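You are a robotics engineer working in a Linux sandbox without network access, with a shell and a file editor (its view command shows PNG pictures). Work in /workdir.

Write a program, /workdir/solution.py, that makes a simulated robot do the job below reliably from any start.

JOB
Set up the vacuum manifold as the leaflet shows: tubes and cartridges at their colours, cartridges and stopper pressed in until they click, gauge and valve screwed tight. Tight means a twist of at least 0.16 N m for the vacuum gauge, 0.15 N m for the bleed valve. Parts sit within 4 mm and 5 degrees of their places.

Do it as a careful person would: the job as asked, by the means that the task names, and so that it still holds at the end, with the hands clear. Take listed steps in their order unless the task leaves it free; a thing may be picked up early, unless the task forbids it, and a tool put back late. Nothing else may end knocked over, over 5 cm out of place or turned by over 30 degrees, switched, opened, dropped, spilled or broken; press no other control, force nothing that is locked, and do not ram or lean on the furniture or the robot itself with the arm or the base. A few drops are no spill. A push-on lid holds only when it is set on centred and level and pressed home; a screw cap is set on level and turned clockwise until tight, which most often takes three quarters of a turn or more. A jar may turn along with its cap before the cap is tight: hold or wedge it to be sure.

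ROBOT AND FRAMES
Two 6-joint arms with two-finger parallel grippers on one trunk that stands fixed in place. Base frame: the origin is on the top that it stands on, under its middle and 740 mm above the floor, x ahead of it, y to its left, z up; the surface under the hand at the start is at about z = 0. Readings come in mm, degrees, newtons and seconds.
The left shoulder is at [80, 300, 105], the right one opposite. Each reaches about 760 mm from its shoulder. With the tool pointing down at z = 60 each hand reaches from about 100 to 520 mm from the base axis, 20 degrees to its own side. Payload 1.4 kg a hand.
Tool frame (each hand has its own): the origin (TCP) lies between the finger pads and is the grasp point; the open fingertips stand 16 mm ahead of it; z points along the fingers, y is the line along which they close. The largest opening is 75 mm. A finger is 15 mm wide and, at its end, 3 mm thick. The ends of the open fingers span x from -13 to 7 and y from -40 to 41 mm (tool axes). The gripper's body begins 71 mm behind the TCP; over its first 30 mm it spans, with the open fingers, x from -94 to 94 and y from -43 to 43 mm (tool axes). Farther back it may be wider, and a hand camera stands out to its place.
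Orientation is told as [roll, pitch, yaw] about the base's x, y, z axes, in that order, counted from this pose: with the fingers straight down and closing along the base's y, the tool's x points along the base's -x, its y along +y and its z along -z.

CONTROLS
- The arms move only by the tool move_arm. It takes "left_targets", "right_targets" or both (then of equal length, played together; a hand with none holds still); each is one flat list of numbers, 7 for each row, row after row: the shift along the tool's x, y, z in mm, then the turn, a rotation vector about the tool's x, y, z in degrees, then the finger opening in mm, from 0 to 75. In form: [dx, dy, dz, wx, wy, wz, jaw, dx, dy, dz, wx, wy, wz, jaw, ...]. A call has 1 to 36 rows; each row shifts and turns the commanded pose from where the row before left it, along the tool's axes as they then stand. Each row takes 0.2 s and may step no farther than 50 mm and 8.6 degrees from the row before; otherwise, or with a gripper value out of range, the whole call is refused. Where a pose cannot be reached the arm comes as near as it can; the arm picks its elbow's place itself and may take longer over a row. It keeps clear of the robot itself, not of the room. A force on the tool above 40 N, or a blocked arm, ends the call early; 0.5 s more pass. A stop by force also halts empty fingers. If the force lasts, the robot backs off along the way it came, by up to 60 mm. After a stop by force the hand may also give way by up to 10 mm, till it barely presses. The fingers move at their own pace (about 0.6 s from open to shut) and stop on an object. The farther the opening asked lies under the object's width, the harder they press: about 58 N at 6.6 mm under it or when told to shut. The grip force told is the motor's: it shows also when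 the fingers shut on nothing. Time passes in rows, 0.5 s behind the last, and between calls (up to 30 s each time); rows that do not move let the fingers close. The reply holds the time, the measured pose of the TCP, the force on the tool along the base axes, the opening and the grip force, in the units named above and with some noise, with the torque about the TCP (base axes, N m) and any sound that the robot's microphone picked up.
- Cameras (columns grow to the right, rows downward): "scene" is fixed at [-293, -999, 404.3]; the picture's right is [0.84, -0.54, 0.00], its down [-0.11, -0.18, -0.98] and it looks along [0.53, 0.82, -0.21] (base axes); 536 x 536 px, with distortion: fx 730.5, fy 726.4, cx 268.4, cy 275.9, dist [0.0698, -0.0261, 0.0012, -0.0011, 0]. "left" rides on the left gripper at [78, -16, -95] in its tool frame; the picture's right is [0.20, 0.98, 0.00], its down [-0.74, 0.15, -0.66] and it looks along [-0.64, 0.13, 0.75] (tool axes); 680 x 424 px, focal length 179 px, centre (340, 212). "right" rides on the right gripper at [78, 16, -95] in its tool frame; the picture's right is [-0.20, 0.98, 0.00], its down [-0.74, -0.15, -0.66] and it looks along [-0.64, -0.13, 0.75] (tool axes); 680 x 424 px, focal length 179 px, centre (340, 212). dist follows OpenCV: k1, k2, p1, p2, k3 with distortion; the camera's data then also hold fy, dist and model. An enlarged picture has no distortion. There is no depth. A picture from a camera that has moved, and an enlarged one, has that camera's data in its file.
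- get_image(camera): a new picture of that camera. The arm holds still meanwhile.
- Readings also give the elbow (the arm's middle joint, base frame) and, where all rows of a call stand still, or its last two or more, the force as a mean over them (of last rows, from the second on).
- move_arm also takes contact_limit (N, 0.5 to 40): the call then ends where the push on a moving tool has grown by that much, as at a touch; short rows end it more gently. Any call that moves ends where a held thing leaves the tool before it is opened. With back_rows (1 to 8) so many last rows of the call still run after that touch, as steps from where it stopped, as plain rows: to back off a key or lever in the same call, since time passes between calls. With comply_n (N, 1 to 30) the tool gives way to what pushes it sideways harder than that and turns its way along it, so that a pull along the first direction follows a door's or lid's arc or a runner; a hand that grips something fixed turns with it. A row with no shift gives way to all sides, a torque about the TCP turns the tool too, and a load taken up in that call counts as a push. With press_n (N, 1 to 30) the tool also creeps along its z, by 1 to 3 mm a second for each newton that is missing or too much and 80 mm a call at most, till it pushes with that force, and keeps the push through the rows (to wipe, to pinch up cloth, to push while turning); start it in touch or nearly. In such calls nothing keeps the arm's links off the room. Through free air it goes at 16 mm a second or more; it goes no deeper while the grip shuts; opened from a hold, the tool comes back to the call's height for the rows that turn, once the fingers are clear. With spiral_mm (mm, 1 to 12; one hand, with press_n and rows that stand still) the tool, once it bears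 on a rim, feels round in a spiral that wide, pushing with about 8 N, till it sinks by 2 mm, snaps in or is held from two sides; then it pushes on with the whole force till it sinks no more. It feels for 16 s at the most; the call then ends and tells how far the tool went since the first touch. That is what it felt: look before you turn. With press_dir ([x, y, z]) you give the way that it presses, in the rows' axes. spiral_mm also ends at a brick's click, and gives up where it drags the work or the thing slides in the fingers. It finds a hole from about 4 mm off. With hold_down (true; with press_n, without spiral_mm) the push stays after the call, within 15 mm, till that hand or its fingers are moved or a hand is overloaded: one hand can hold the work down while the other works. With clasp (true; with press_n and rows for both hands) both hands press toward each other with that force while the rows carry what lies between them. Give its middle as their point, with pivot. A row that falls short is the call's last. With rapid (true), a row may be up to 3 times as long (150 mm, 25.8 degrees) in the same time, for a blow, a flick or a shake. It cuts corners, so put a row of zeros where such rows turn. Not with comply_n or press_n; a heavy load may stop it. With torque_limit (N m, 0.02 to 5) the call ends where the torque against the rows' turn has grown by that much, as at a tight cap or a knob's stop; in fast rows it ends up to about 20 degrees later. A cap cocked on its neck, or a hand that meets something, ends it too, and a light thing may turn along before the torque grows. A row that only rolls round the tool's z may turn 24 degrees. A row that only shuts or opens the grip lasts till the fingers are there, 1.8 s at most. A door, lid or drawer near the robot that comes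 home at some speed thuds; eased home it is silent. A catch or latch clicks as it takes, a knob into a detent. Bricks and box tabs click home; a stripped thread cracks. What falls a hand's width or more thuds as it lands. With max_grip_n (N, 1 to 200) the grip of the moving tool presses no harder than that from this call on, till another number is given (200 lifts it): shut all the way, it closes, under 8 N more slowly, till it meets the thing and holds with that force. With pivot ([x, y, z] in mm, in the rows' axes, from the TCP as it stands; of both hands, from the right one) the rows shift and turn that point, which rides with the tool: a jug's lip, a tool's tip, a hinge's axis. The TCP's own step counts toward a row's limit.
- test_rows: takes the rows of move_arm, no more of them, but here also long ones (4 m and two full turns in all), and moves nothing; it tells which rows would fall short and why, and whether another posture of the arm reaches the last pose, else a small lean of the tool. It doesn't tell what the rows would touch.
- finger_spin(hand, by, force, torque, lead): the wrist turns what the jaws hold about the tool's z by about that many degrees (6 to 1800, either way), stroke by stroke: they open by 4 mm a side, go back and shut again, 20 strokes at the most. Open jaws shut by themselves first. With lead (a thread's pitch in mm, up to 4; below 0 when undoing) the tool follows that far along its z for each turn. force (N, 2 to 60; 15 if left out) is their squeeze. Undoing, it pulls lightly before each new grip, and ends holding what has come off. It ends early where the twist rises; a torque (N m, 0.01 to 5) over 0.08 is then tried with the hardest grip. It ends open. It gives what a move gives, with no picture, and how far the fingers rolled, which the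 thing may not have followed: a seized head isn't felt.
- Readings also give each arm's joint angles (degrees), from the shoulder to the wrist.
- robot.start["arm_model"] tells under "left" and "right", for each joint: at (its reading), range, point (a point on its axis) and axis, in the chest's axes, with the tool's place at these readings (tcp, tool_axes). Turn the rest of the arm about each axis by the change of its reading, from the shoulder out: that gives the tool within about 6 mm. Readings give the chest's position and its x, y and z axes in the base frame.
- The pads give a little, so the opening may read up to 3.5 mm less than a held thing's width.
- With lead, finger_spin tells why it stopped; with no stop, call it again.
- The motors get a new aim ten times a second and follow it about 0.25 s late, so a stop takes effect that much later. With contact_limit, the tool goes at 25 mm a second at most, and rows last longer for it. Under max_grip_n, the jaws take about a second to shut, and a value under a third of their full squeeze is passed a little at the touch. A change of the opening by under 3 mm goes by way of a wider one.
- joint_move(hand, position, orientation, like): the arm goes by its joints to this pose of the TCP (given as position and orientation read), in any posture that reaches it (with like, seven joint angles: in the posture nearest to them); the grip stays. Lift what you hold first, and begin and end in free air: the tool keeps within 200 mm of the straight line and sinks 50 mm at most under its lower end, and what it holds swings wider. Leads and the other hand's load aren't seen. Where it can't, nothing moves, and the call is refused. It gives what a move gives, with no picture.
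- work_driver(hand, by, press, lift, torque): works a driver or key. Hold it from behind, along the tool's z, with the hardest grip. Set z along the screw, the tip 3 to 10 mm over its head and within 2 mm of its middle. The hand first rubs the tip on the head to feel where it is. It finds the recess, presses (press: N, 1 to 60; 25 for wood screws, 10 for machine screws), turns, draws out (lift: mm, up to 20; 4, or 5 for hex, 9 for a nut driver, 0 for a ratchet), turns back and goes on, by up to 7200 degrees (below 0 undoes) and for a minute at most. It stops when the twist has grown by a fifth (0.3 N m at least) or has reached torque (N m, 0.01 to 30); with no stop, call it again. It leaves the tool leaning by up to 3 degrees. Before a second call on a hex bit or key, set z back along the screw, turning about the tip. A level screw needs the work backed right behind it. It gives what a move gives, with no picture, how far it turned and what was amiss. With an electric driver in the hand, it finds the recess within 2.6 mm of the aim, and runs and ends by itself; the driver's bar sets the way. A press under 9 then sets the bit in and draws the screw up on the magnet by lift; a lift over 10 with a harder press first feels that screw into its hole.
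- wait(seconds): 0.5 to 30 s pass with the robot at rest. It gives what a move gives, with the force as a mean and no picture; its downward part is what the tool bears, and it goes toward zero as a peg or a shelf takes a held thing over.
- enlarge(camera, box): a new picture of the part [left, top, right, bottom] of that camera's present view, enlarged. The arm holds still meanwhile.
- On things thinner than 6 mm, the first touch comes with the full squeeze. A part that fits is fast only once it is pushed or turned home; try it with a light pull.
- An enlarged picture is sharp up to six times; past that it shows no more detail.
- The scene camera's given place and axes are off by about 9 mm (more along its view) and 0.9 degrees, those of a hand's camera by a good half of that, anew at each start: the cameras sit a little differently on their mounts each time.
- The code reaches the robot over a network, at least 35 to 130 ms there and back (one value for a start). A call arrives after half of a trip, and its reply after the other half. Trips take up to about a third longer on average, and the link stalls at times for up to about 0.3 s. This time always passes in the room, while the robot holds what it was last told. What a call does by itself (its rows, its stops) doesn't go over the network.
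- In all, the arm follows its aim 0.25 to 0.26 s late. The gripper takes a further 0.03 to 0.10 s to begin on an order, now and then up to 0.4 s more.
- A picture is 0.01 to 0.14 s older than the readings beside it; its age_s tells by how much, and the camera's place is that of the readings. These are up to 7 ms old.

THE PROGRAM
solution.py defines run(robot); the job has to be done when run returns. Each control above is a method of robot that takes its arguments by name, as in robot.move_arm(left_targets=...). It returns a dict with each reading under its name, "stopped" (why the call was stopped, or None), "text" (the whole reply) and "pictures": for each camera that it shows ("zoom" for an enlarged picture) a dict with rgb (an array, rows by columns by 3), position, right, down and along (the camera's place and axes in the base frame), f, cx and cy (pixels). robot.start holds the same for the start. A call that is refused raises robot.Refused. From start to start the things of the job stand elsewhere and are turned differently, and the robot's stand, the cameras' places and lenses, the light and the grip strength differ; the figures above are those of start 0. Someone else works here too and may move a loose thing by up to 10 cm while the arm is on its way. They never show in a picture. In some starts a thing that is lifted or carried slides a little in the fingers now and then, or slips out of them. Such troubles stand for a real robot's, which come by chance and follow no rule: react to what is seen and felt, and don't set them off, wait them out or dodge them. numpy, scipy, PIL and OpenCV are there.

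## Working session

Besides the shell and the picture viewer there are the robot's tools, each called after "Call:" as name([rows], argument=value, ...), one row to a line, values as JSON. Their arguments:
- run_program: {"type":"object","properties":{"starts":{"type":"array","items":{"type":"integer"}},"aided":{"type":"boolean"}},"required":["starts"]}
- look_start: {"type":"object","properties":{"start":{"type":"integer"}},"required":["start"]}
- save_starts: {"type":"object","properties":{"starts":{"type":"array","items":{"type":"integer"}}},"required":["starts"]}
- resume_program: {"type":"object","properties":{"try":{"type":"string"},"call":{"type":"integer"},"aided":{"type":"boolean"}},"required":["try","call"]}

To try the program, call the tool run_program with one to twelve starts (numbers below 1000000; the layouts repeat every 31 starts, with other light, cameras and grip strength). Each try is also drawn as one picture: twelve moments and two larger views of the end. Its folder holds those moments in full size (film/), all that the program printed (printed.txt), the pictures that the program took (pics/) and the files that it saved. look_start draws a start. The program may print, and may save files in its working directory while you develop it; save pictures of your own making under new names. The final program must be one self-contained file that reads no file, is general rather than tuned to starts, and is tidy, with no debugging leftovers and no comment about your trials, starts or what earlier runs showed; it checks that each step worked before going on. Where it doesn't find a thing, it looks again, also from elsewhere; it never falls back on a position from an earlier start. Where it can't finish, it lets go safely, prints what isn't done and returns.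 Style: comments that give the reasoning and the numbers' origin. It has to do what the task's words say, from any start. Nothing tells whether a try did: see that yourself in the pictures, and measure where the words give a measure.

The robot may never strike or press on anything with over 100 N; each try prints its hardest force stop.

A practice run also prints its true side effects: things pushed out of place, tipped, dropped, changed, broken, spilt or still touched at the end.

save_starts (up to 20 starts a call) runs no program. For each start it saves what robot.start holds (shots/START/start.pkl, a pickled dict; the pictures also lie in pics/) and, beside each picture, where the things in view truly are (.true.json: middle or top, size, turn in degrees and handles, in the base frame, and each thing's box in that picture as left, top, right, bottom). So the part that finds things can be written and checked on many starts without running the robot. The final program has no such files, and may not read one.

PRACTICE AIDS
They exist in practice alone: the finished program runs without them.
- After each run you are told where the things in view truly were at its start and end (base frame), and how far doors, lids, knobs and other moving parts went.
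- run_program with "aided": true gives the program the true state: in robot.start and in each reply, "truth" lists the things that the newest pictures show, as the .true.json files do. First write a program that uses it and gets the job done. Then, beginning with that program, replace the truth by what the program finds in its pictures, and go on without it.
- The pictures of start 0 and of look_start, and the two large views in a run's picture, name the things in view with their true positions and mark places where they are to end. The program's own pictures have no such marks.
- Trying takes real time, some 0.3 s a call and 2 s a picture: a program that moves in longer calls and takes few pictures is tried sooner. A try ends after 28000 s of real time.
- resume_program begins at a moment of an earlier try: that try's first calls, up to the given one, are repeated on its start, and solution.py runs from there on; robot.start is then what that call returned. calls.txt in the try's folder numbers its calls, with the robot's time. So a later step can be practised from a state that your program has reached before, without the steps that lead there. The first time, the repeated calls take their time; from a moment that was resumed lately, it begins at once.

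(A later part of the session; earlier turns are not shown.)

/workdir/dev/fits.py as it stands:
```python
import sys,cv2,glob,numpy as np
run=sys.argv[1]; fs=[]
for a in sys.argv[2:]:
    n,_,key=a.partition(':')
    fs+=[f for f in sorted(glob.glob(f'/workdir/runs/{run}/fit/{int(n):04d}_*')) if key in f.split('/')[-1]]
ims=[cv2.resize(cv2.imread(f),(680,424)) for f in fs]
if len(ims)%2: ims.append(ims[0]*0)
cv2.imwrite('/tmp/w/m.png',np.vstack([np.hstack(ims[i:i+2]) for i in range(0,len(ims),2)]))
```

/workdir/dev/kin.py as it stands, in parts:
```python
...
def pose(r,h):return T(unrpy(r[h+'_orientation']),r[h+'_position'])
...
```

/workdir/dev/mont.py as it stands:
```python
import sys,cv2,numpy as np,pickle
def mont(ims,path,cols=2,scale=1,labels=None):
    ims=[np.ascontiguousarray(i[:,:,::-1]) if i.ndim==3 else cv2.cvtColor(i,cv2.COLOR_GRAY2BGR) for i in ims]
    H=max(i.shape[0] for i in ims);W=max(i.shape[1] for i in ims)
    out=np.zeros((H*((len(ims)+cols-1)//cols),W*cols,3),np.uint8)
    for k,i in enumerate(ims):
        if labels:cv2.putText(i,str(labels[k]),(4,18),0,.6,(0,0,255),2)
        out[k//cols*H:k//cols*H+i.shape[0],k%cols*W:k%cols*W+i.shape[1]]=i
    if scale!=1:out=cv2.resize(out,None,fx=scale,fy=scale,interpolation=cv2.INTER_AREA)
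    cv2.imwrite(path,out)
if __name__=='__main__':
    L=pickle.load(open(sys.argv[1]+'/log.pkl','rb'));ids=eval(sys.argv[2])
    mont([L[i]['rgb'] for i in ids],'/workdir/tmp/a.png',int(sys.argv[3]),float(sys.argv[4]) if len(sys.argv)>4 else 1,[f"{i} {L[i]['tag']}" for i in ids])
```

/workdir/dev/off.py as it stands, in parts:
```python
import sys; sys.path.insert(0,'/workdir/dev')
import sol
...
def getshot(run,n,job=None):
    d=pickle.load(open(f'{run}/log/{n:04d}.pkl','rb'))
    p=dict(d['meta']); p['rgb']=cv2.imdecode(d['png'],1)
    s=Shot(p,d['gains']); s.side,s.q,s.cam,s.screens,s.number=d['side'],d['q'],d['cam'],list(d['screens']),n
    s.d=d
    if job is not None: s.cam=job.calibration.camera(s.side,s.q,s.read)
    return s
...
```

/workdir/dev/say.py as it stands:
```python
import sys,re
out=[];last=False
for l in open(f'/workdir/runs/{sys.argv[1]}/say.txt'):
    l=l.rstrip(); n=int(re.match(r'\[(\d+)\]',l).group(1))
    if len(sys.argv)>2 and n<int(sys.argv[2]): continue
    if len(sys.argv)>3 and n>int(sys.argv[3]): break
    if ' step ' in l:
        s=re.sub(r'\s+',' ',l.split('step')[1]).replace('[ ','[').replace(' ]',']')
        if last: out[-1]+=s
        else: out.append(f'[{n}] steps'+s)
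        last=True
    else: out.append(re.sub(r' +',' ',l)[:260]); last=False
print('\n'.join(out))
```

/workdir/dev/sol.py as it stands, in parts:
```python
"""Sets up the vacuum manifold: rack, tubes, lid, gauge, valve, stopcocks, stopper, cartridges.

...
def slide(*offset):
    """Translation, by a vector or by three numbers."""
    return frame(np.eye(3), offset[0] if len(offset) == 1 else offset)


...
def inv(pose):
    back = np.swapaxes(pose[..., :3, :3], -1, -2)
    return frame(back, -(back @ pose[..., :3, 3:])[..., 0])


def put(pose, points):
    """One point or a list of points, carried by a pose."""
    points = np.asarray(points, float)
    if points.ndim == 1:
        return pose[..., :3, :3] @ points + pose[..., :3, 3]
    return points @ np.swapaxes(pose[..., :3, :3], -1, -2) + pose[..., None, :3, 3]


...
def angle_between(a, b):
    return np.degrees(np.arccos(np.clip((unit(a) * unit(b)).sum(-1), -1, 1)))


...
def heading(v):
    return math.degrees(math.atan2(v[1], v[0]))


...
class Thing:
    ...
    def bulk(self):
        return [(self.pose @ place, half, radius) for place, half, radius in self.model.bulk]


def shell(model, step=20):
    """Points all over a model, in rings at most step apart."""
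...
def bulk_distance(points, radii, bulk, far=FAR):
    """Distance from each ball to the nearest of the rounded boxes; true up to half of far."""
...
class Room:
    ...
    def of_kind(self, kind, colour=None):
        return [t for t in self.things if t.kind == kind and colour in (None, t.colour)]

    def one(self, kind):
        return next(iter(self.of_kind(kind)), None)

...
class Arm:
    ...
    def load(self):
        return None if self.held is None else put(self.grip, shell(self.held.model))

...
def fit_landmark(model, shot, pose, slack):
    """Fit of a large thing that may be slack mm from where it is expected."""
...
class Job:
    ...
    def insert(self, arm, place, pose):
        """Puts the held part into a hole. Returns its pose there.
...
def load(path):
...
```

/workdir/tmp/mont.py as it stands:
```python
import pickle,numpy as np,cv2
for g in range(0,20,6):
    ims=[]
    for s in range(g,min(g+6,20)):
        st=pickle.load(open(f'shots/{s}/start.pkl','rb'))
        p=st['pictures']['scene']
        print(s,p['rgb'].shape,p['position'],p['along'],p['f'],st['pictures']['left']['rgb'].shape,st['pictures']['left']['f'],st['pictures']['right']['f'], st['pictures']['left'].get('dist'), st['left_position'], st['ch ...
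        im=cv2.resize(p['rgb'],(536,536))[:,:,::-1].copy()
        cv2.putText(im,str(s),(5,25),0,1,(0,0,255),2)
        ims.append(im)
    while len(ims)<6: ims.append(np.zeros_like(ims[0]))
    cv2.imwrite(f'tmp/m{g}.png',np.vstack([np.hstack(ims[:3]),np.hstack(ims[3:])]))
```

View /tmp/w/m.png

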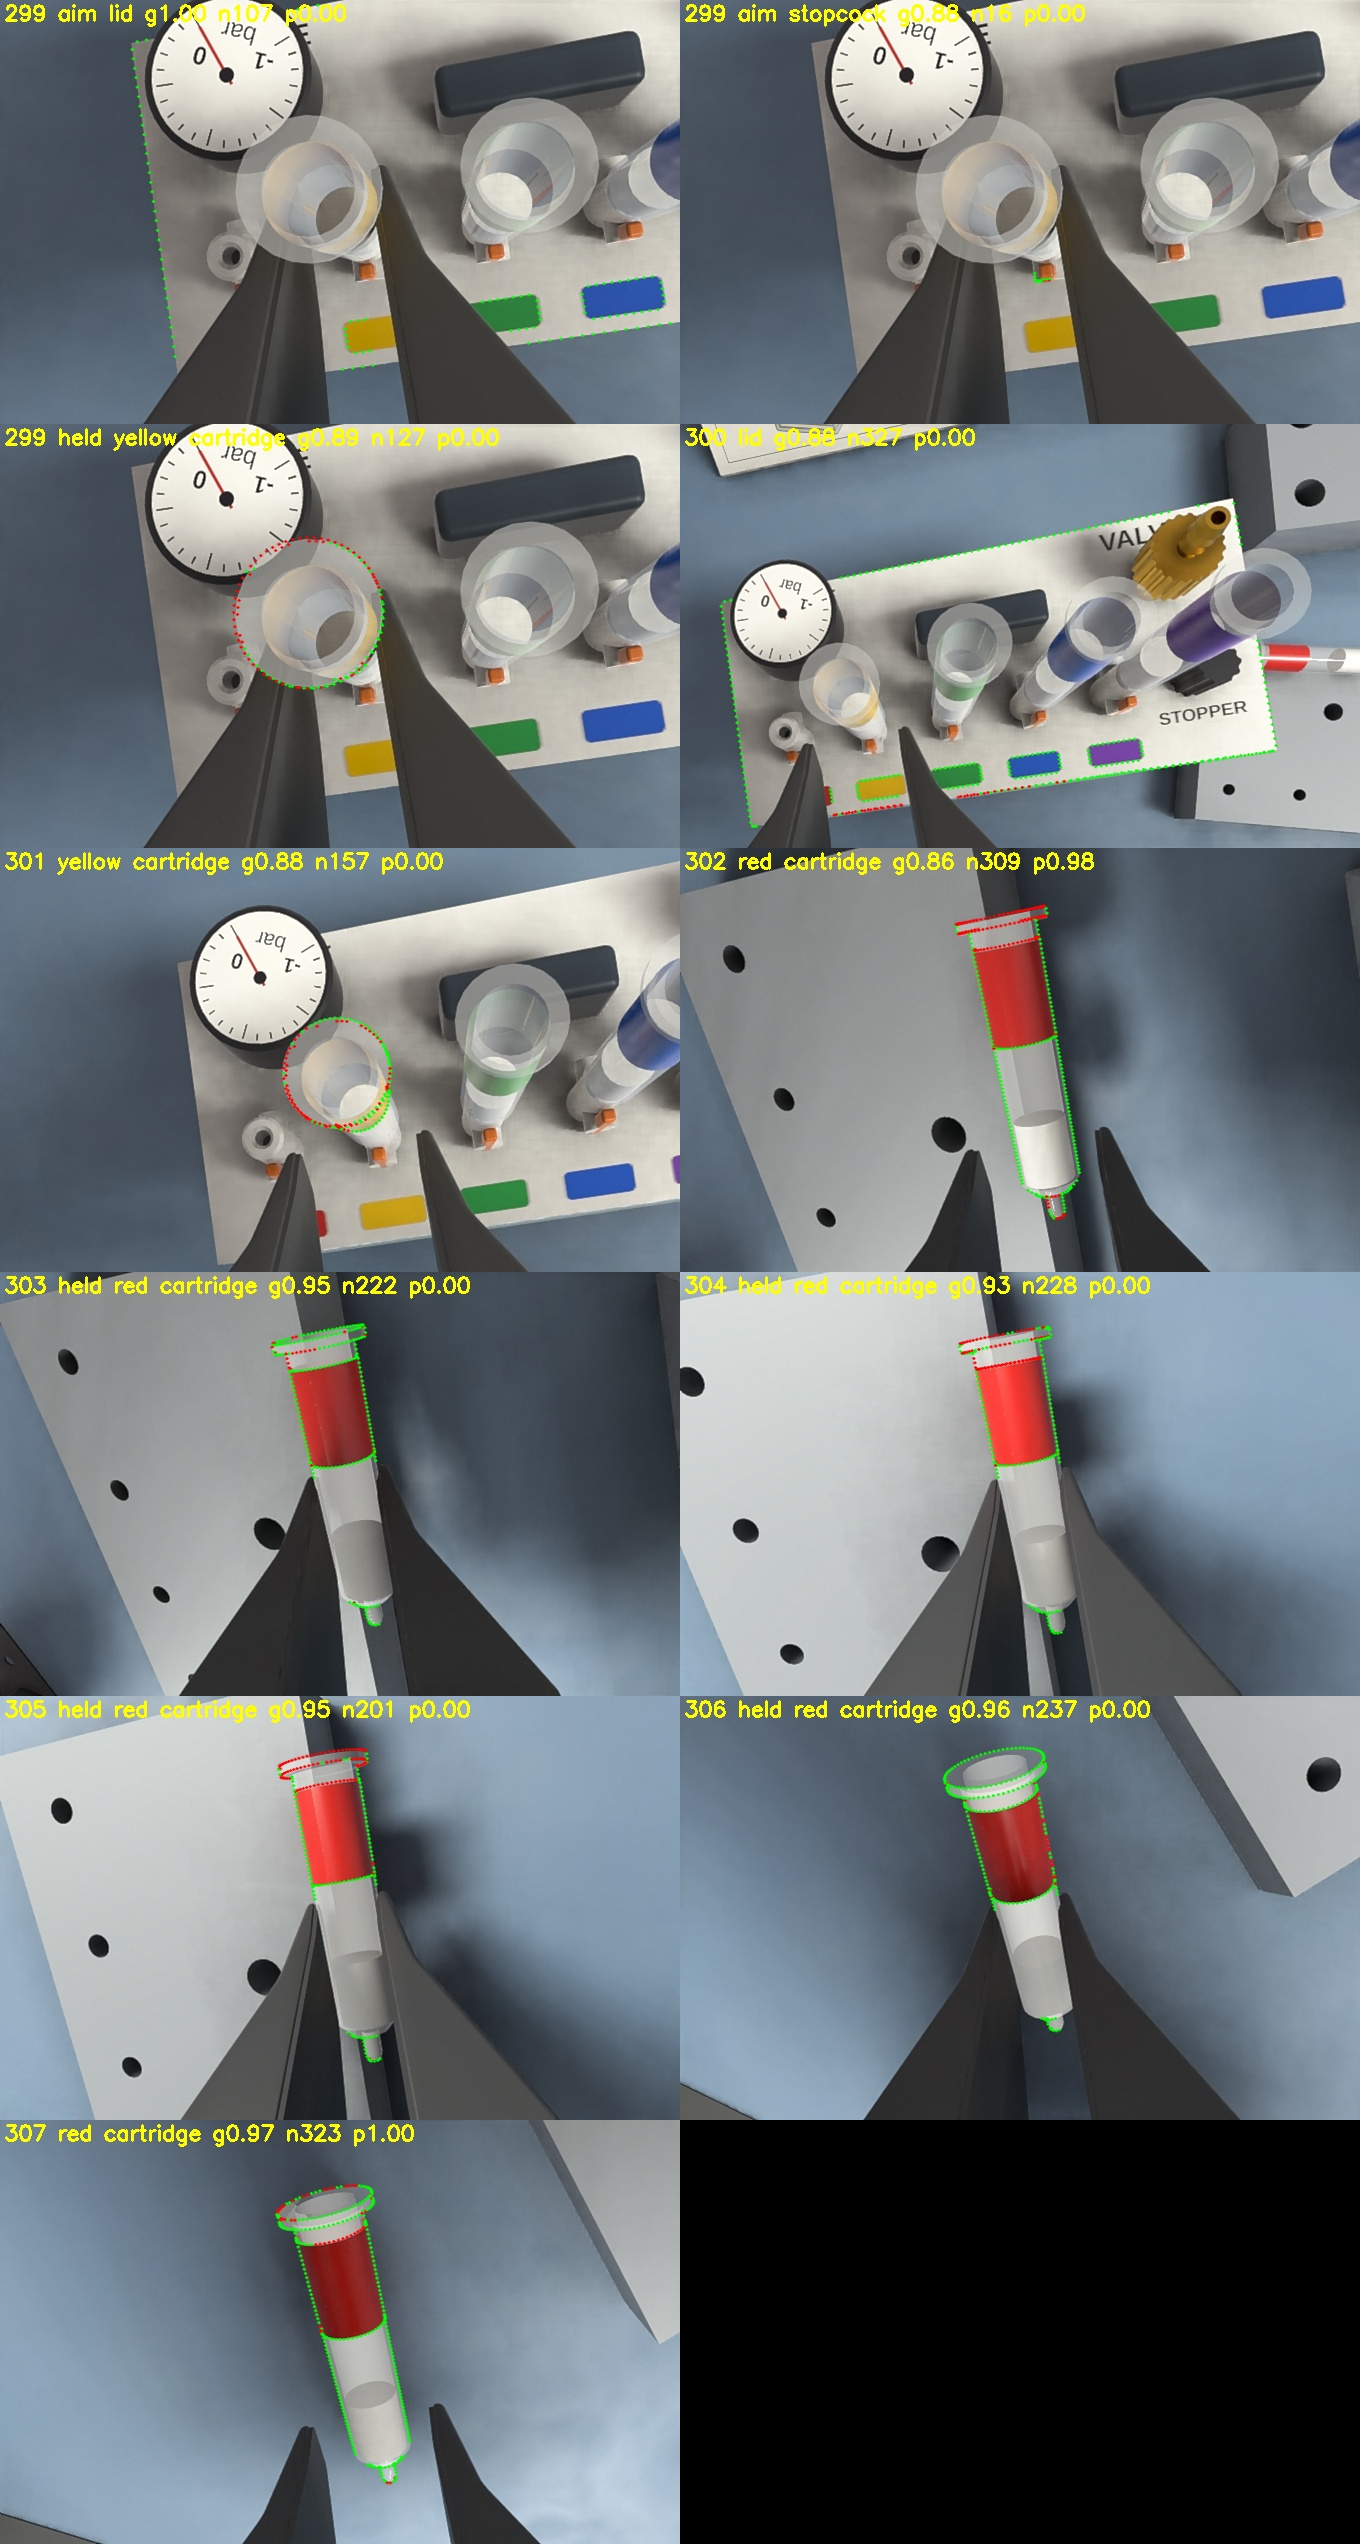

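```bash
cd /workdir; cat dev/off.py | head -60; cat > /tmp/w/t31.py <<'E'
import sys; sys.path.insert(0,'/workdir/dev')
from off import *
job=load('/workdir/runs/031_start8/c977.pkl')[0]
b=job.room.one('block'); c=job.room.of_kind('cartridge','red')[0]
print(b.pose[:3,3],heading(b.pose[:3,0]),c.middle,put(inv(b.pose),put(c.pose,[(0,0,0),(0,0,76)])),b.model.bulk)
print('gap',bulk_distance(put(c.pose,shell(c.model,5)),np.zeros(len(shell(c.model,5))),b.bulk()).min())
spot=put(inv(b.pose),c.middle)
for n in (302,303):
    s=getshot('031_start8',n)
    s=s[0] if isinstance(s,tuple) else s
    for up in (0,10):
        f=fit_landmark(b.model,s,slide(0,0,up)@b.pose,6)
        print(n,up,round(f.good,2),f.count,put(f.pose,spot)-c.middle,angle_between(f.pose[:3,2],Z))
E
python3 /tmp/w/t31.py; cat /tmp/w/fk1.txt
```

```text
import sys; sys.path.insert(0,'/workdir/dev')
import sol
from sol import *
from mont import mont
import pickle,glob
def getshot(run,n,job=None):
    d=pickle.load(open(f'{run}/log/{n:04d}.pkl','rb'))
    p=dict(d['meta']); p['rgb']=cv2.imdecode(d['png'],1)
    s=Shot(p,d['gains']); s.side,s.q,s.cam,s.screens,s.number=d['side'],d['q'],d['cam'],list(d['screens']),n
    s.d=d
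    if job is not None: s.cam=job.calibration.camera(s.side,s.q,s.read)
    return s
def hmap(job,path,extra=None):
    r=job.room
    im=cv2.applyColorMap(np.clip(r.heights*255/200,0,255).astype('u1'),cv2.COLORMAP_JET)
    im[(r.heights==0)&~r.floor]=(40,40,40); im[(r.heights==0)&r.floor]=(200,200,200)
    k=4
    im=cv2.resize(im,None,fx=k,fy=k,interpolation=cv2.INTER_NEAREST)
    def px(p): return (int((p[1]-GRID[0,0,1])/CELL*k),int((p[0]-GRID[0,0,0])/CELL*k))
    for t in r.things:
        for pc in t.model.pieces:
            pts=np.array([px(p) for p in put(t.pose,pc)],'i'); cv2.polylines(im,[cv2.convexHull(pts)],True,(0,120,0),1)
    for p in extra or []: cv2.circle(im,px(p),4,(255,0,255),-1)
    im=np.ascontiguousarray(im[::-1,::-1]); cv2.imwrite(path,im)
def moves(run):
    out=[]
    with open(f'/workdir/runs/{run}/moves.pkl','rb') as f:
        while True:
            try: out.append(pickle.load(f))
            except EOFError: return out
def crop(shot,model,pose,size=(450,450),pad=25,color=True):
    pts,uv,nm=outline(model,shot,pose)
    c=(uv.min(0)+uv.max(0))/2; h=max(np.ptp(uv,axis=0)/np.array(size))*(1+pad/100)
    M=np.array([[1/h,0,size[0]/2-c[0]/h],[0,1/h,size[1]/2-c[1]/h]])
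    im=cv2.warpAffine(np.ascontiguousarray(shot.rgb[...,::-1]),M,size,flags=cv2.INTER_CUBIC)
    e,g=snap(shot.layer(model.layer),uv,nm,2)
    for p,a,b in zip(uv@M[:,:2].T+M[:,2],e,g):
        cv2.circle(im,tuple((p*16).round().astype(int).tolist()),12,(0,255,0) if abs(a)<1 and b>model.faint else (0,0,255),-1,cv2.LINE_AA,4)
    cv2.putText(im,str(shot.number),(4,18),0,.6,(0,255,255),2)
    return im
def sheet(ims,cols=3,path='/tmp/w/m.png'):
    while len(ims)%cols: ims.append(ims[0]*0)
    cv2.imwrite(path,np.vstack([np.hstack(ims[i:i+cols]) for i in range(0,len(ims),cols)]))
[ 251.3 -250.9    0.6] -104.00064377355794 [ 317.7 -206.4   32.1] [[-21.3  54.1  31.5]
 [-97.3  53.4  31.4]] [(array([[ 1.,  0.,  0.,  0.],
       [ 0.,  1.,  0.,  0.],
       [ 0.,  0.,  1., 12.],
       [ 0.,  0.,  0.,  1.]]), array([118.,  48.,  12.]), 0.0)]
gap 0.08957456058079849Traceback (most recent call last):
  File "/tmp/w/t31.py", line 9, in <module>
    s=getshot('031_start8',n)
  File "/workdir/dev/off.py", line 7, in getshot
    d=pickle.load(open(f'{run}/log/{n:04d}.pkl','rb'))
                  ~~~~^^^^^^^^^^^^^^^^^^^^^^^^^^^^^^^
FileNotFoundError: [Errno 2] No such file or directory: '031_start8/log/0302.pkl'
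```

```bash
cd /workdir; python3 dev/say.py 031_start12 0 400 | grep -n "seed\|gauge" | cut -c1-150 | head -60; python3 dev/fits.py 031_start12 92 93
```

```text
46:[116] fit 87 ('gauge', None) g0.25 n265 p0.65 [ 300.2 -126.2 16.6]
47:[116] seed white [471. 11. 10.] 9
50:[118] seed yellow [450. -9. 10.] 9
53:[120] seed white [169. -21. 10.] 8
55:[122] seed white [ 97. -108. 10.] 7
57:[125] seed black [ 352. -115. 10.] 5
60:[127] fit 92 ('gauge', None) g0.57 n270 p0.65 [383.5 -97. 2.9]
61:[127] fit 92 ('gauge', None) g0.39 n279 p0.65 [ 355.3 -109.1 20.4]
66:[129] fit 93 ('gauge', None) g0.46 n262 p0.65 [ 327.5 -120.1 1.2]
67:[129] fit 93 ('gauge', None) g0.29 n252 p0.65 [333.3 -69.9 20.3]
68:[129] fit 92 propped ('gauge', None) g0.56 n527 p0.65 [ 325.4 -117.8 3.1]
69:[129] fit 93 propped ('gauge', None) g0.56 n527 p0.65 [ 325.4 -117.8 3.1]
70:[129] seed yellow [ 335. -117. 10.] 5
75:[132] seed yellow [ 346. -185. 10.] 5
77:[133] seed white [ 532. -202. 10.] 4
79:[135] seed white [ 364. -101. 10.] 4
84:[139] seed black [ 532. -408. 10.] 4
87:[141] fit 100 ('gauge', None) g0.35 n381 p0.65 [ 546.6 -427.3 21.1]
88:[141] fit 100 ('gauge', None) g0.33 n357 p0.65 [ 492.1 -386.3 21.3]
89:[141] seed black [ 518. -691. 10.] 3
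91:[143] fit 101 ('gauge', None) g0.39 n246 p0.65 [ 534.1 -668.2 4.5]
92:[143] seed black [ 534. -598. 10.] 3
93:[145] seed black [ 536. -503. 10.] 3
94:[147] seed white [ 505. -595. 10.] 3
96:[149] seed black [ 331. -857. 10.] 3
97:[151] seed white [ 357. -370. 10.] 3
99:[153] seed green [ 463. -117. 47.] 2
101:[157] seed white [ 365. -144. 10.] 2
107:[160] seed white [ 507. -502. 10.] 2
109:[162] seed black [ 541. -434. 10.] 2
110:[163] seed black [ 144. -330. 10.] 2
111:[165] fit 113 ('gauge', None) g0.24 n284 p0.65 [ 175.5 -312.1 19.1]
112:[165] fit 113 ('gauge', None) g0.23 n298 p0.65 [ 97.3 -320.9 21.1]
113:[165] seed white [ 141. -340. 10.] 2
115:[167] seed black [ 241. -299. 10.] 2
116:[169] fit 115 ('gauge', None) g0.55 n266 p0.65 [ 246.8 -265.3 18.9]
117:[169] fit 115 ('gauge', None) g0.45 n319 p0.65 [ 251.9 -320.9 45.6]
118:[171] fit 116 ('gauge', None) g0.47 n214 p0.65 [ 232.3 -260.1 19.2]
119:[171] fit 116 ('gauge', None) g0.25 n281 p0.65 [ 239.5 -298.2 28.6]
120:[171] fit 115 propped ('gauge', None) g0.44 n578 p0.65 [ 228.7 -328.8 5.3]
121:[171] fit 116 propped ('gauge', None) g0.44 n578 p0.65 [ 228.7 -328.8 5.3]
122:[171] seed black [173. 682. 10.] 1
123:[173] fit 117 ('gauge', None) g0.24 n318 p0.65 [146. 653.8 20.7]
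124:[173] seed black [ 540. -531. 10.] 1
125:[175] seed black [ 551. -589. 10.] 1
126:[177] seed black [ 555. -497. 10.] 1
127:[180] seed black [424. 677. 10.] 1
128:[182] seed black [609. 401. 10.] 1
129:[184] fit 122 ('gauge', None) g0.38 n322 p0.65 [574.7 435.5 21.9]
130:[184] seed black [ 350. -839. 10.] 1
131:[187] seed black [ 722. -488. 10.] 1
132:[189] seed black [590. 393. 10.] 1
148:[255] fit 176 ('gauge', None) g0.17 n264 p0.65 [ 299.6 -125.8 14.7]
151:[258] fit 178 ('gauge', None) g0.13 n276 p0.65 [ 299.8 -126.2 14.9]
152:[258] seed black [368. 680. 10.] 1
153:[260] fit 179 ('gauge', None) g0.35 n355 p0.65 [353.8 650.9 2.7]
154:[262] fit 180 ('gauge', None) g0.31 n301 p0.65 [390. 647.5 2.2]
155:[262] fit 179 propped ('gauge', None) g0.31 n654 p0.65 [353.6 656.6 -7.2]
156:[262] fit 180 propped ('gauge', None) g0.31 n654 p0.65 [353.6 656.6 -7.2]
177:[333] fit 238 ('gauge', None) g0.18 n210 p0.65 [ 300.5 -125.8 19.1]
```

View /tmp/w/m.png

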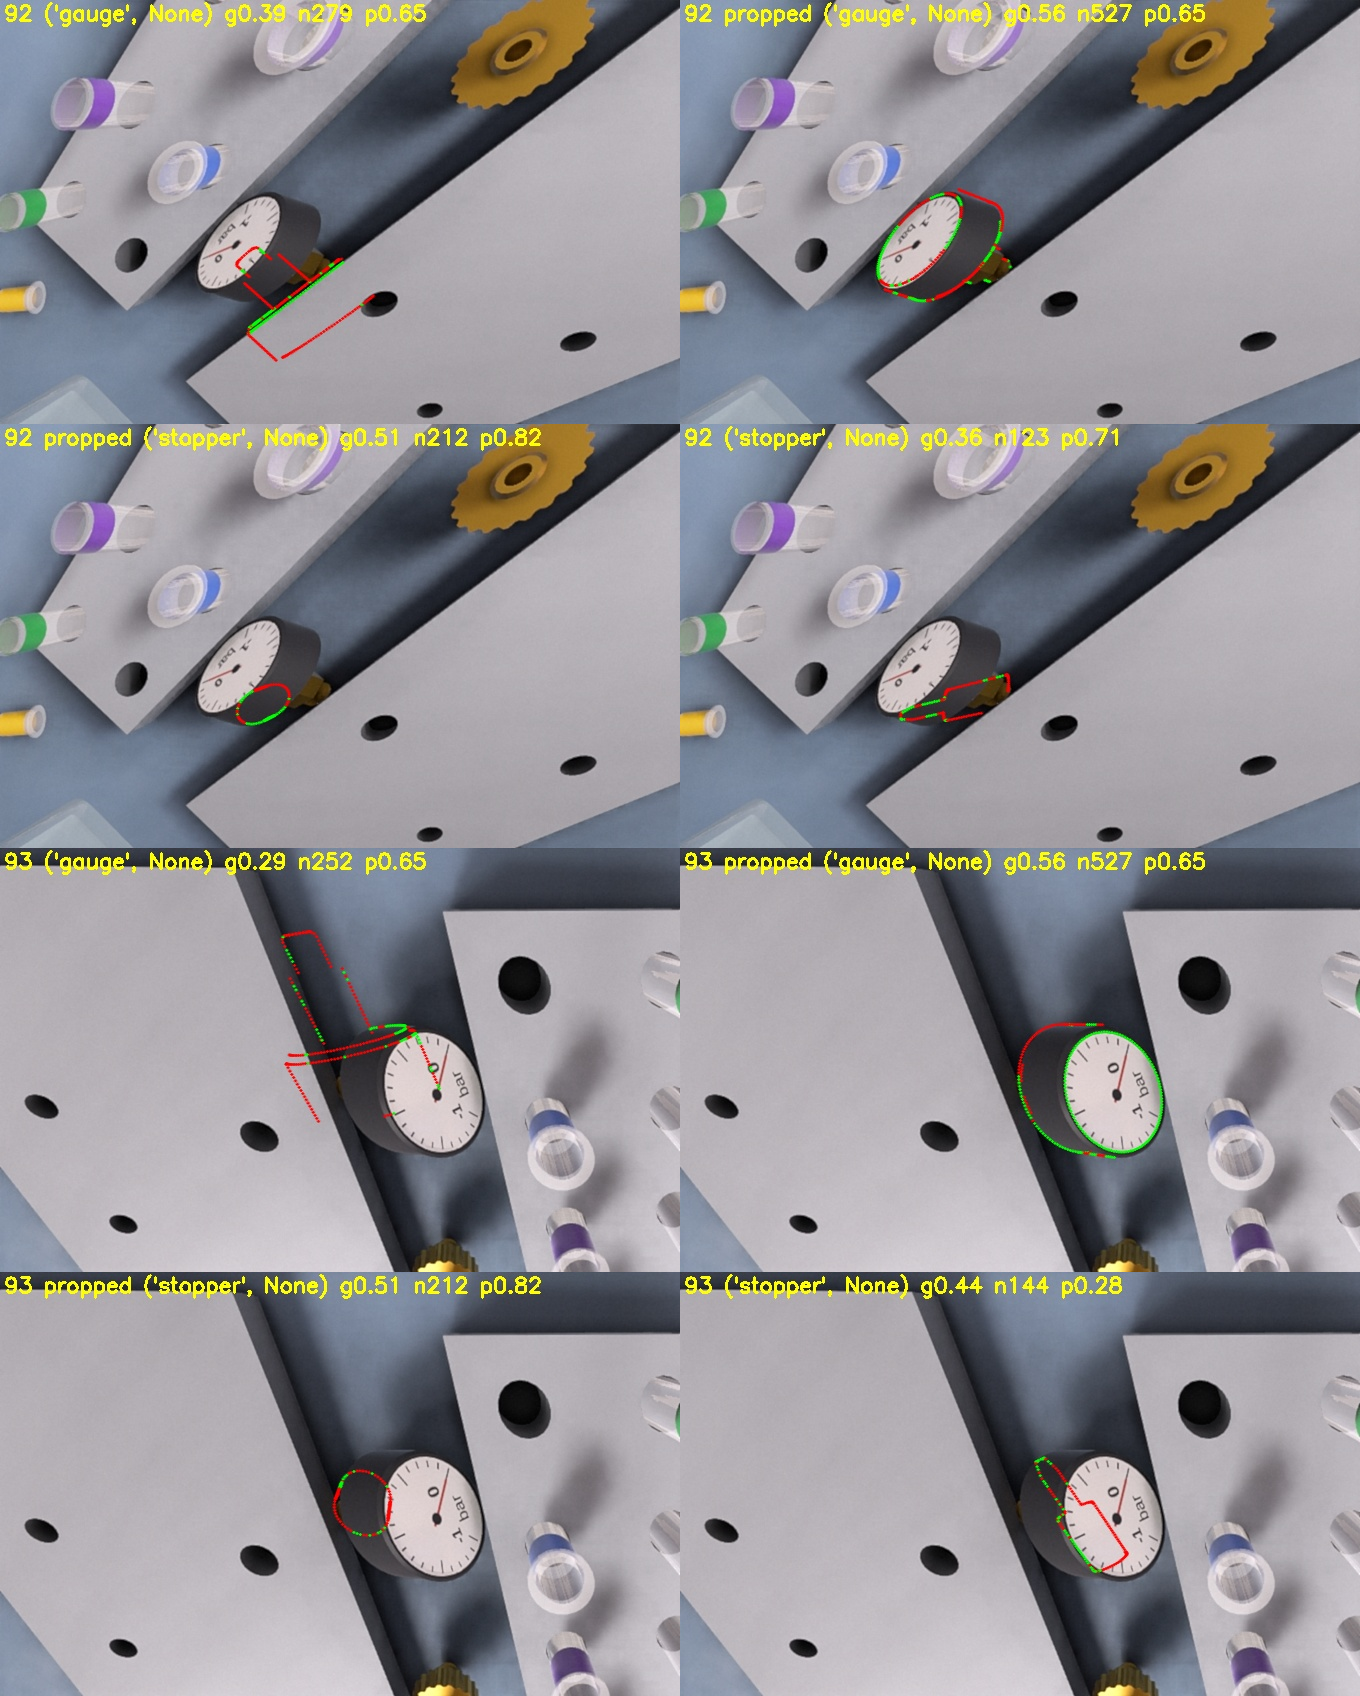

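```bash
cd /workdir; grep -n "def gauge_model" -A32 src/c_parts.py | cut -c1-170; grep -n "def paint_score" -A22 src/b_vision.py; grep -n "def refine" -A48 src/b_vision.py; cat /tmp/w/t17.py
```

```text
157:def gauge_model():
158-    m = Model(1.0)
159-    m.cone(0, 1, 3.8, 4.8, rims=(1, 0))
160-    m.cone(1, 10, 4.8, rims=(0, 0))
161-    m.cone(10, 29.9, 7.7, rims=(0, 0))
162-    m.cone(29.9, 32, 18.9, 21)
163-    m.cone(32, 51.7, 21, rims=(0, 0))
164-    m.ring(EYE, 51.7, 18.95)  # the white dial
165-    return slim(m, 52, [(21, 90, 0), (52.5, 180, 0), (3.8, 62.4, 0), (0, 0, 0)], ("black", 42, 1200), (0.0, 0.012))
166-
167-
168-def finger_model(side):
169-    """Outline of the fully open fingers, in the frame of the nominal camera."""
170-    m, back = Model(0.8), inv(nominal_camera(side))
171-    for s in (1, -1):
172-        inner = [(5, 0, 16.5), (-4, 0, 16.5)], [(-8.5, 0, 13), (-19.4, 0, 0), (-26.7, 0, -11), (-34.8, 0, -22)]
173-        outer = [(7, 2.5, 12), (6.8, 6.55, -10)], [(7.6, 8.3, -17), (8.1, 17.4, -40)]
174-        tip = [(6.3, 0.2, 15.5), (6.3, 2.2, 15.5)]
175-        for chain in (*inner, *outer, tip):
176-            m.gap = 0.25 if chain is tip else 0.8
177-            ends = put(back, [(x, s * (37.5 + y), z) for x, y, z in chain])
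178-            for a, b in zip(ends, ends[1:]):
179-                m.line(a, b, 0.3)
180-    return m
181-
182-
183-# A finger is a wedge: at each z it reaches from x = 7 back to the given x, with the given thickness.
184-FINGER = [(16, -5, 2.7), (-5, -24, 6), (-14, -32, 7.5), (-22, -42, 11), (-30, -62, 15), (-38, -96, 19), (-56, -96, 22)]
185-PALM = (-96, -43, -100), (8, 43, -55)
186-
187-
188-def hand_pieces(opening):
189-    """Corners of the convex pieces that the gripper is made of, in the tool frame."""
317:def paint_score(model, shot, poses):
318-    """For each pose, how well the spots of the model that face the camera show their paints (0..1)."""
319-    total = weights = 0
320-    for points, normals, paint, weight in model.paints:
321-        world = put(poses, points)
322-        facing = (unit(shot.cam[:3, 3] - world) * (put(poses, points + normals) - world)).sum(-1)
323-        seen = shot.sees(world.reshape(-1, 3)).reshape(world.shape[:-1]) & ((facing > 0.2) | ~normals.any(1))
324-        total = total + weight * (shot.sample(shot.mask(paint), shot.project(world)) & seen).sum(-1) / np.maximum(
325-            seen.sum(-1), 3)
326-        weights = weights + weight * np.minimum(seen.sum(-1) / 3, 1)
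327-    return total / np.maximum(weights, 1.5)
277:def refine(model, shots, pose, prior, spread, axes=None, reaches=(8, 6, 4, 3, 2, 2)):
278-    """Robust least-squares fit of the outline to the pictures.
279-
280-    The pose is drawn toward prior, with the given spread along and about the frame axes.
281-    """
282-    carry = adjoint(inv(prior) @ (prior if axes is None else axes)) * spread
283-    # What looks smaller seems to be farther away; that share of the fit is taken back at the end.
284-    ray, (small, unsure) = np.r_[-put(inv(prior), shots[0].cam[:3, 3]), 0, 0, 0], model.small
285-    ray[2] += getattr(model, "length", 0) / 2
286-    stiffness = np.linalg.inv(carry @ carry.T + unsure ** 2 * np.outer(ray, ray))
287-    prior, pose = prior @ exp6(small * ray), pose @ exp6(small * ray)
288-    for reach in reaches:
289-        rows, gaps, strengths, seen = [], [], [], []
290-        for shot in shots:
291-            points, uv, normals = outline(model, shot, pose)
292-            if len(points):
293-                gap, strength = snap(shot.layer(model.layer), uv, normals, reach)
294-                local = inv(shot.cam) @ pose
295-                p = put(local, points)
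296-                pull = (np.c_[normals, -(normals * p[:, :2]).sum(1) / p[:, 2]] * shot.f / p[:, 2:]) @ local[:3, :3]
297-                rows.append(np.c_[pull, np.cross(points, pull)])
298-                gaps.append(gap)
299-                strengths.append(strength)
300-                seen.append(points)
301-        if sum(map(len, gaps)) < 10:
302-            return Fit(pose)
303-        rows, gaps, strengths = np.vstack(rows), np.concatenate(gaps), np.concatenate(strengths)
304-        trust = strengths ** 2 / (strengths ** 2 + 4 * model.faint ** 2) / max(1, 0.15 * reach ** 2)
305-        x, away = np.zeros(6), log6(inv(prior) @ pose)
306-        for scale in reach * vec(1, 0.6, 0.35, 0.25):
307-            weighted = rows.T * trust / (1 + ((gaps - rows @ x) / scale) ** 2) ** 2
308-            information = weighted @ rows + stiffness
309-            x = np.linalg.solve(information, weighted @ gaps - stiffness @ away)
310-        pose = pose @ exp6(x)
311-    tolerance = np.maximum(1, (0.3 if model.layer == "rgb" else 0.6) * norm(rows[:, :3], axis=1))  # px
312-    met = (abs(gaps - rows @ x) < tolerance) & (strengths > model.faint)
313-    small += unsure ** 2 * ray @ stiffness @ log6(inv(prior) @ pose)
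314-    return Fit(pose @ exp6(-small * ray), np.vstack(seen), met, information)
315-
316-
317-def paint_score(model, shot, poses):
318-    """For each pose, how well the spots of the model that face the camera show their paints (0..1)."""
319-    total = weights = 0
320-    for points, normals, paint, weight in model.paints:
321-        world = put(poses, points)
322-        facing = (unit(shot.cam[:3, 3] - world) * (put(poses, points + normals) - world)).sum(-1)
323-        seen = shot.sees(world.reshape(-1, 3)).reshape(world.shape[:-1]) & ((facing > 0.2) | ~normals.any(1))
324-        total = total + weight * (shot.sample(shot.mask(paint), shot.project(world)) & seen).sum(-1) / np.maximum(
325-            seen.sum(-1), 3)
import sys; sys.path.insert(0,'/workdir/dev')
from off import *
import os,time
os.chdir('/tmp/w/fake')
ims=[]
for run,key,place,pairs in (('026_start5',('valve',None),(340,-400),[(85,128),(183,185)]),('026_start5',('cartridge','purple'),(335,-365),[(126,128),(183,185)]),
   ('026_start12',('gauge',None),(350,-113),[(88,90),(98,100)]),('026_start12',('valve',None),(347,-190),[(96,202),(215,216)]),('026_start8',('cartridge','red'),(325,-180),[(100,104),(88,107)])):
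    job=load(f'/workdir/runs/{run}/found.pkl')[0]; F=job.finder
    job.room.things=[t for t in job.room.things if (t.kind,t.colour)!=key]
    for pair in pairs:
        shots=[F.screen(getshot('/workdir/runs/'+run,n,job)) for n in pair]
        got=[]
        F.show=lambda name,model,shot,fit: got.append((shot,fit))
        t=time.time(); r=F.identify_propped(shots,key,vec(*place,10))
        if got:
            f=got[0][1]; print(run,key,pair,bool(r),'g',round(f.good,2),'p',round(f.paint,2),'n',f.count,put(f.pose,(0,0,PARTS[key][0].length/2)),'tilt',angle_between(f.pose[:3,2],Z).round(),'low',put(f.pose,shell(PARTS[key][0]))[:,2].min().round(1),round(time.time()-t,1))
            ims+=[crop(s,PARTS[key][0],f.pose,(300,300),60) for s,f in got]
        else: print(run,key,pair,'nothing')
sheet(ims,4)
```

```bash
cd /workdir; sed -i "s#getshot('031_start8',n)#getshot('/workdir/runs/031_start8',n)#" /tmp/w/t31.py; python3 /tmp/w/t31.py | tail -4; cat /tmp/w/fk1.txt
```

```text
302 0 0.73 182 [-1.4 -0.7  0.1] 0.3396551634920934
302 10 0.73 182 [-1.4 -0.7  0.1] 0.3379909101737229
303 0 0.79 178 [-1.1 -1.4  8.7] 3.412844359443596
303 10 0.79 178 [-1.1 -1.4  8.7] 3.4136101913959953
```

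```bash
cd /workdir; sed -n 88,156p src/c_parts.py | cut -c1-170; grep -n "def paint" -B1 -A12 src/b_vision.py | head -40;  grep -n "def mask" -A32 src/b_vision.py; cat /tmp/w/fk1.txt
```

```text
    """rests: the ways in which the part lies, as (tip height, tilt, roll).

    patch: paint, z and area (mm2) of the patch by which it is first spotted.
    """
    m.length, m.patch, m.small = length, patch, small
    m.rests = [slide(0, 0, z) @ turn(Y, tilt) @ turn(Z, roll) for z, tilt, roll in rests]
    return m


def tube_model(colour):
    m = Model(1.2)
    m.cone(0, 8, 4, 8, rims=(0, 0), opaque=False)
    m.cones, m.bowls = [], [(vec(0, 0, 8), 8)]
    m.cone(8, 75.2, 8, rims=(0, 0), opaque=False)
    m.cone(75.2, 95.2, 8.05, paint=colour)
    m.cone(95.2, 99.7, 8, rims=(0, 1), opaque=False)
    return slim(m, 100, [(8, 90, 0)], (colour, 85, 320), (0.002, 0.01))


def cartridge_model(colour):
    m = Model(1.0)
    m.cone(0, 1.5, 1.5, 2.1, rims=(1, 0))
    m.cone(1.5, 8, 2.1, rims=(0, 0))
    m.cone(8, 11, 4.8, 7.75, rims=(1, 0))
    m.cone(11, 28, 7.75, rims=(0, 0), paint="white")
    m.cone(28, 48, 7.75, rims=(0, 0))
    m.cone(48, 70, 7.85, paint=colour)
    m.cone(70, 74, 7.75, rims=(0, 0))
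    m.cone(74, 76, 10.4, rims=(1, 1))
    return slim(m, 76, [(7.3, 87.6, 0)], (colour, 59, 340))


def stopcock_model():
    """The lever is on the -y end of the cross barrel."""
    m = Model(0.9)
    m.cone(0, 4.7, 1.7, 3.2, rims=(1, 0))
    m.cone(4.7, 19, 3.2, rims=(0, 1), paint="white")
    m.cone(19, 48, 6.52, rims=(1, 0), paint="white")
    m.cone(48, 49, 6.52, 5.5, rims=(0, 1))
    m.gap = 0.5
    m.ring(EYE, 49, 2.3)  # the dark socket shows best of all
    m.gap = 0.9
    m.cone(-11, 11, 4.5, place=slide(0, 0, 30) @ turn(X, -90))
    m.box((-1.3, -11, 22.5), (1.3, -7.2, 42), edges=False)
    m.spots(LEVER, (0, 0, 0), "orange", 1)
    return slim(m, 49, [(6.5, 90, roll) for roll in (-10, 10, 170, 190)], ("white", 30, 480), (0.005, 0.007))


def stopper_model():
    m = Model(0.9, layer="dark")
    m.cone(0, 4.7, 1.7, 3.2, rims=(1, 0))
    m.cone(4.7, 19, 3.2, rims=(0, 0), paint="black")
    m.cone(19, 40, 7.4, paint="black")
    m.spots(corners((-4, -4, 40), (4, 4, 40)), Z, "black", 1)
    return slim(m, 40, [(7.4, 90, 0)], ("black", 26, 460), (0.0, 0.03))


def valve_model():
    m = Model(1.0, layer="brass")
    m.cone(0, 1.8, 3.0, 3.9, rims=(1, 0))
    m.cone(1.8, 10, 3.9, rims=(0, 0))
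    m.cone(10, 24, 7.0, rims=(1, 0), paint="yellow")
    m.cone(24, 41, 12.8, paint="yellow")
    m.cone(41, 54, 4.2, rims=(0, 0), paint="yellow")
    m.cone(54, 60, 4.5, 3.5, rims=(0, 1))
    m.spots(corners((-7, -7, 41), (7, 7, 41)), Z, "yellow", 3)
    return slim(m, 60, [(12.9, 90, 0), (0, 0, 0)], ("yellow", 32, 800), (0.008, 0.015))


316-
317:def paint_score(model, shot, poses):
318-    """For each pose, how well the spots of the model that face the camera show their paints (0..1)."""
319-    total = weights = 0
320-    for points, normals, paint, weight in model.paints:
321-        world = put(poses, points)
322-        facing = (unit(shot.cam[:3, 3] - world) * (put(poses, points + normals) - world)).sum(-1)
323-        seen = shot.sees(world.reshape(-1, 3)).reshape(world.shape[:-1]) & ((facing > 0.2) | ~normals.any(1))
324-        total = total + weight * (shot.sample(shot.mask(paint), shot.project(world)) & seen).sum(-1) / np.maximum(
325-            seen.sum(-1), 3)
326-        weights = weights + weight * np.minimum(seen.sum(-1) / 3, 1)
327-    return total / np.maximum(weights, 1.5)
79:    def mask(self, paint):
80-        def make():
81-            hue, saturation = self.hsv[..., 0], self.hsv[..., 1]
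82-            if paint in PAINTS:
83-                middle, width, least = PAINTS[paint]
84-                return (abs(wrap(hue - middle)) < width) & (saturation > least * self.pale) & (self.hsv[..., 2] > 40)
85-            if paint == "table":
86-                return (abs(hue - 210) < 22) & (saturation > 0.13) & (saturation < 0.58) & (self.hsv[..., 2] > 45)
87-            if paint == "bare":  # shiny things mirror the table's colour, but are not as even
88-                grey = np.log(self.image.mean(2) + 4)
89-                slope = np.hypot(*(cv2.Sobel(grey, -1, a, 1 - a, scale=1 / 8) for a in (1, 0)))
90-                return cv2.morphologyEx((self.mask("table") & (slope < 0.04)).astype("u1"), cv2.MORPH_OPEN,
91-                                        np.ones((6, 6), "u1")) > 0
92-            if paint == "white":
93-                return (saturation < 0.17) & (self.shade > 1.12)
94-            return (abs(self.blueness) < 0.14) & (self.shade < 0.78)
95-        return self.cached(paint, make)
96-
97-    def layer(self, name):
98-        """What edges are sought in. For ribbed parts it is a matte, in which the ribs vanish."""
99-        def make():
100-            if name == "brass":
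101-                matte = np.clip(0.15 - self.blueness / 0.7, 0, 1)
102-            else:
103-                matte = np.clip(np.maximum((self.blueness - 0.05) / 0.15, (self.shade - 0.7) / 0.3), 0, 1)
104-            return np.repeat(cv2.GaussianBlur(120 * matte, (0, 0), 0.8)[..., None], 3, 2).astype("f")
105-        return self.image if name == "rgb" else self.cached(name, make)
106-
107-    def edge_maps(self, name, step, faint=0.06):
108-        """Edge evidence (0..1) in eight directions, at every step-th pixel."""
109-        def make():
110-            small = cv2.resize(cv2.GaussianBlur(self.layer(name), (0, 0), 0.4 * step), None,
111-                               fx=1 / step, fy=1 / step, interpolation=cv2.INTER_AREA)
```

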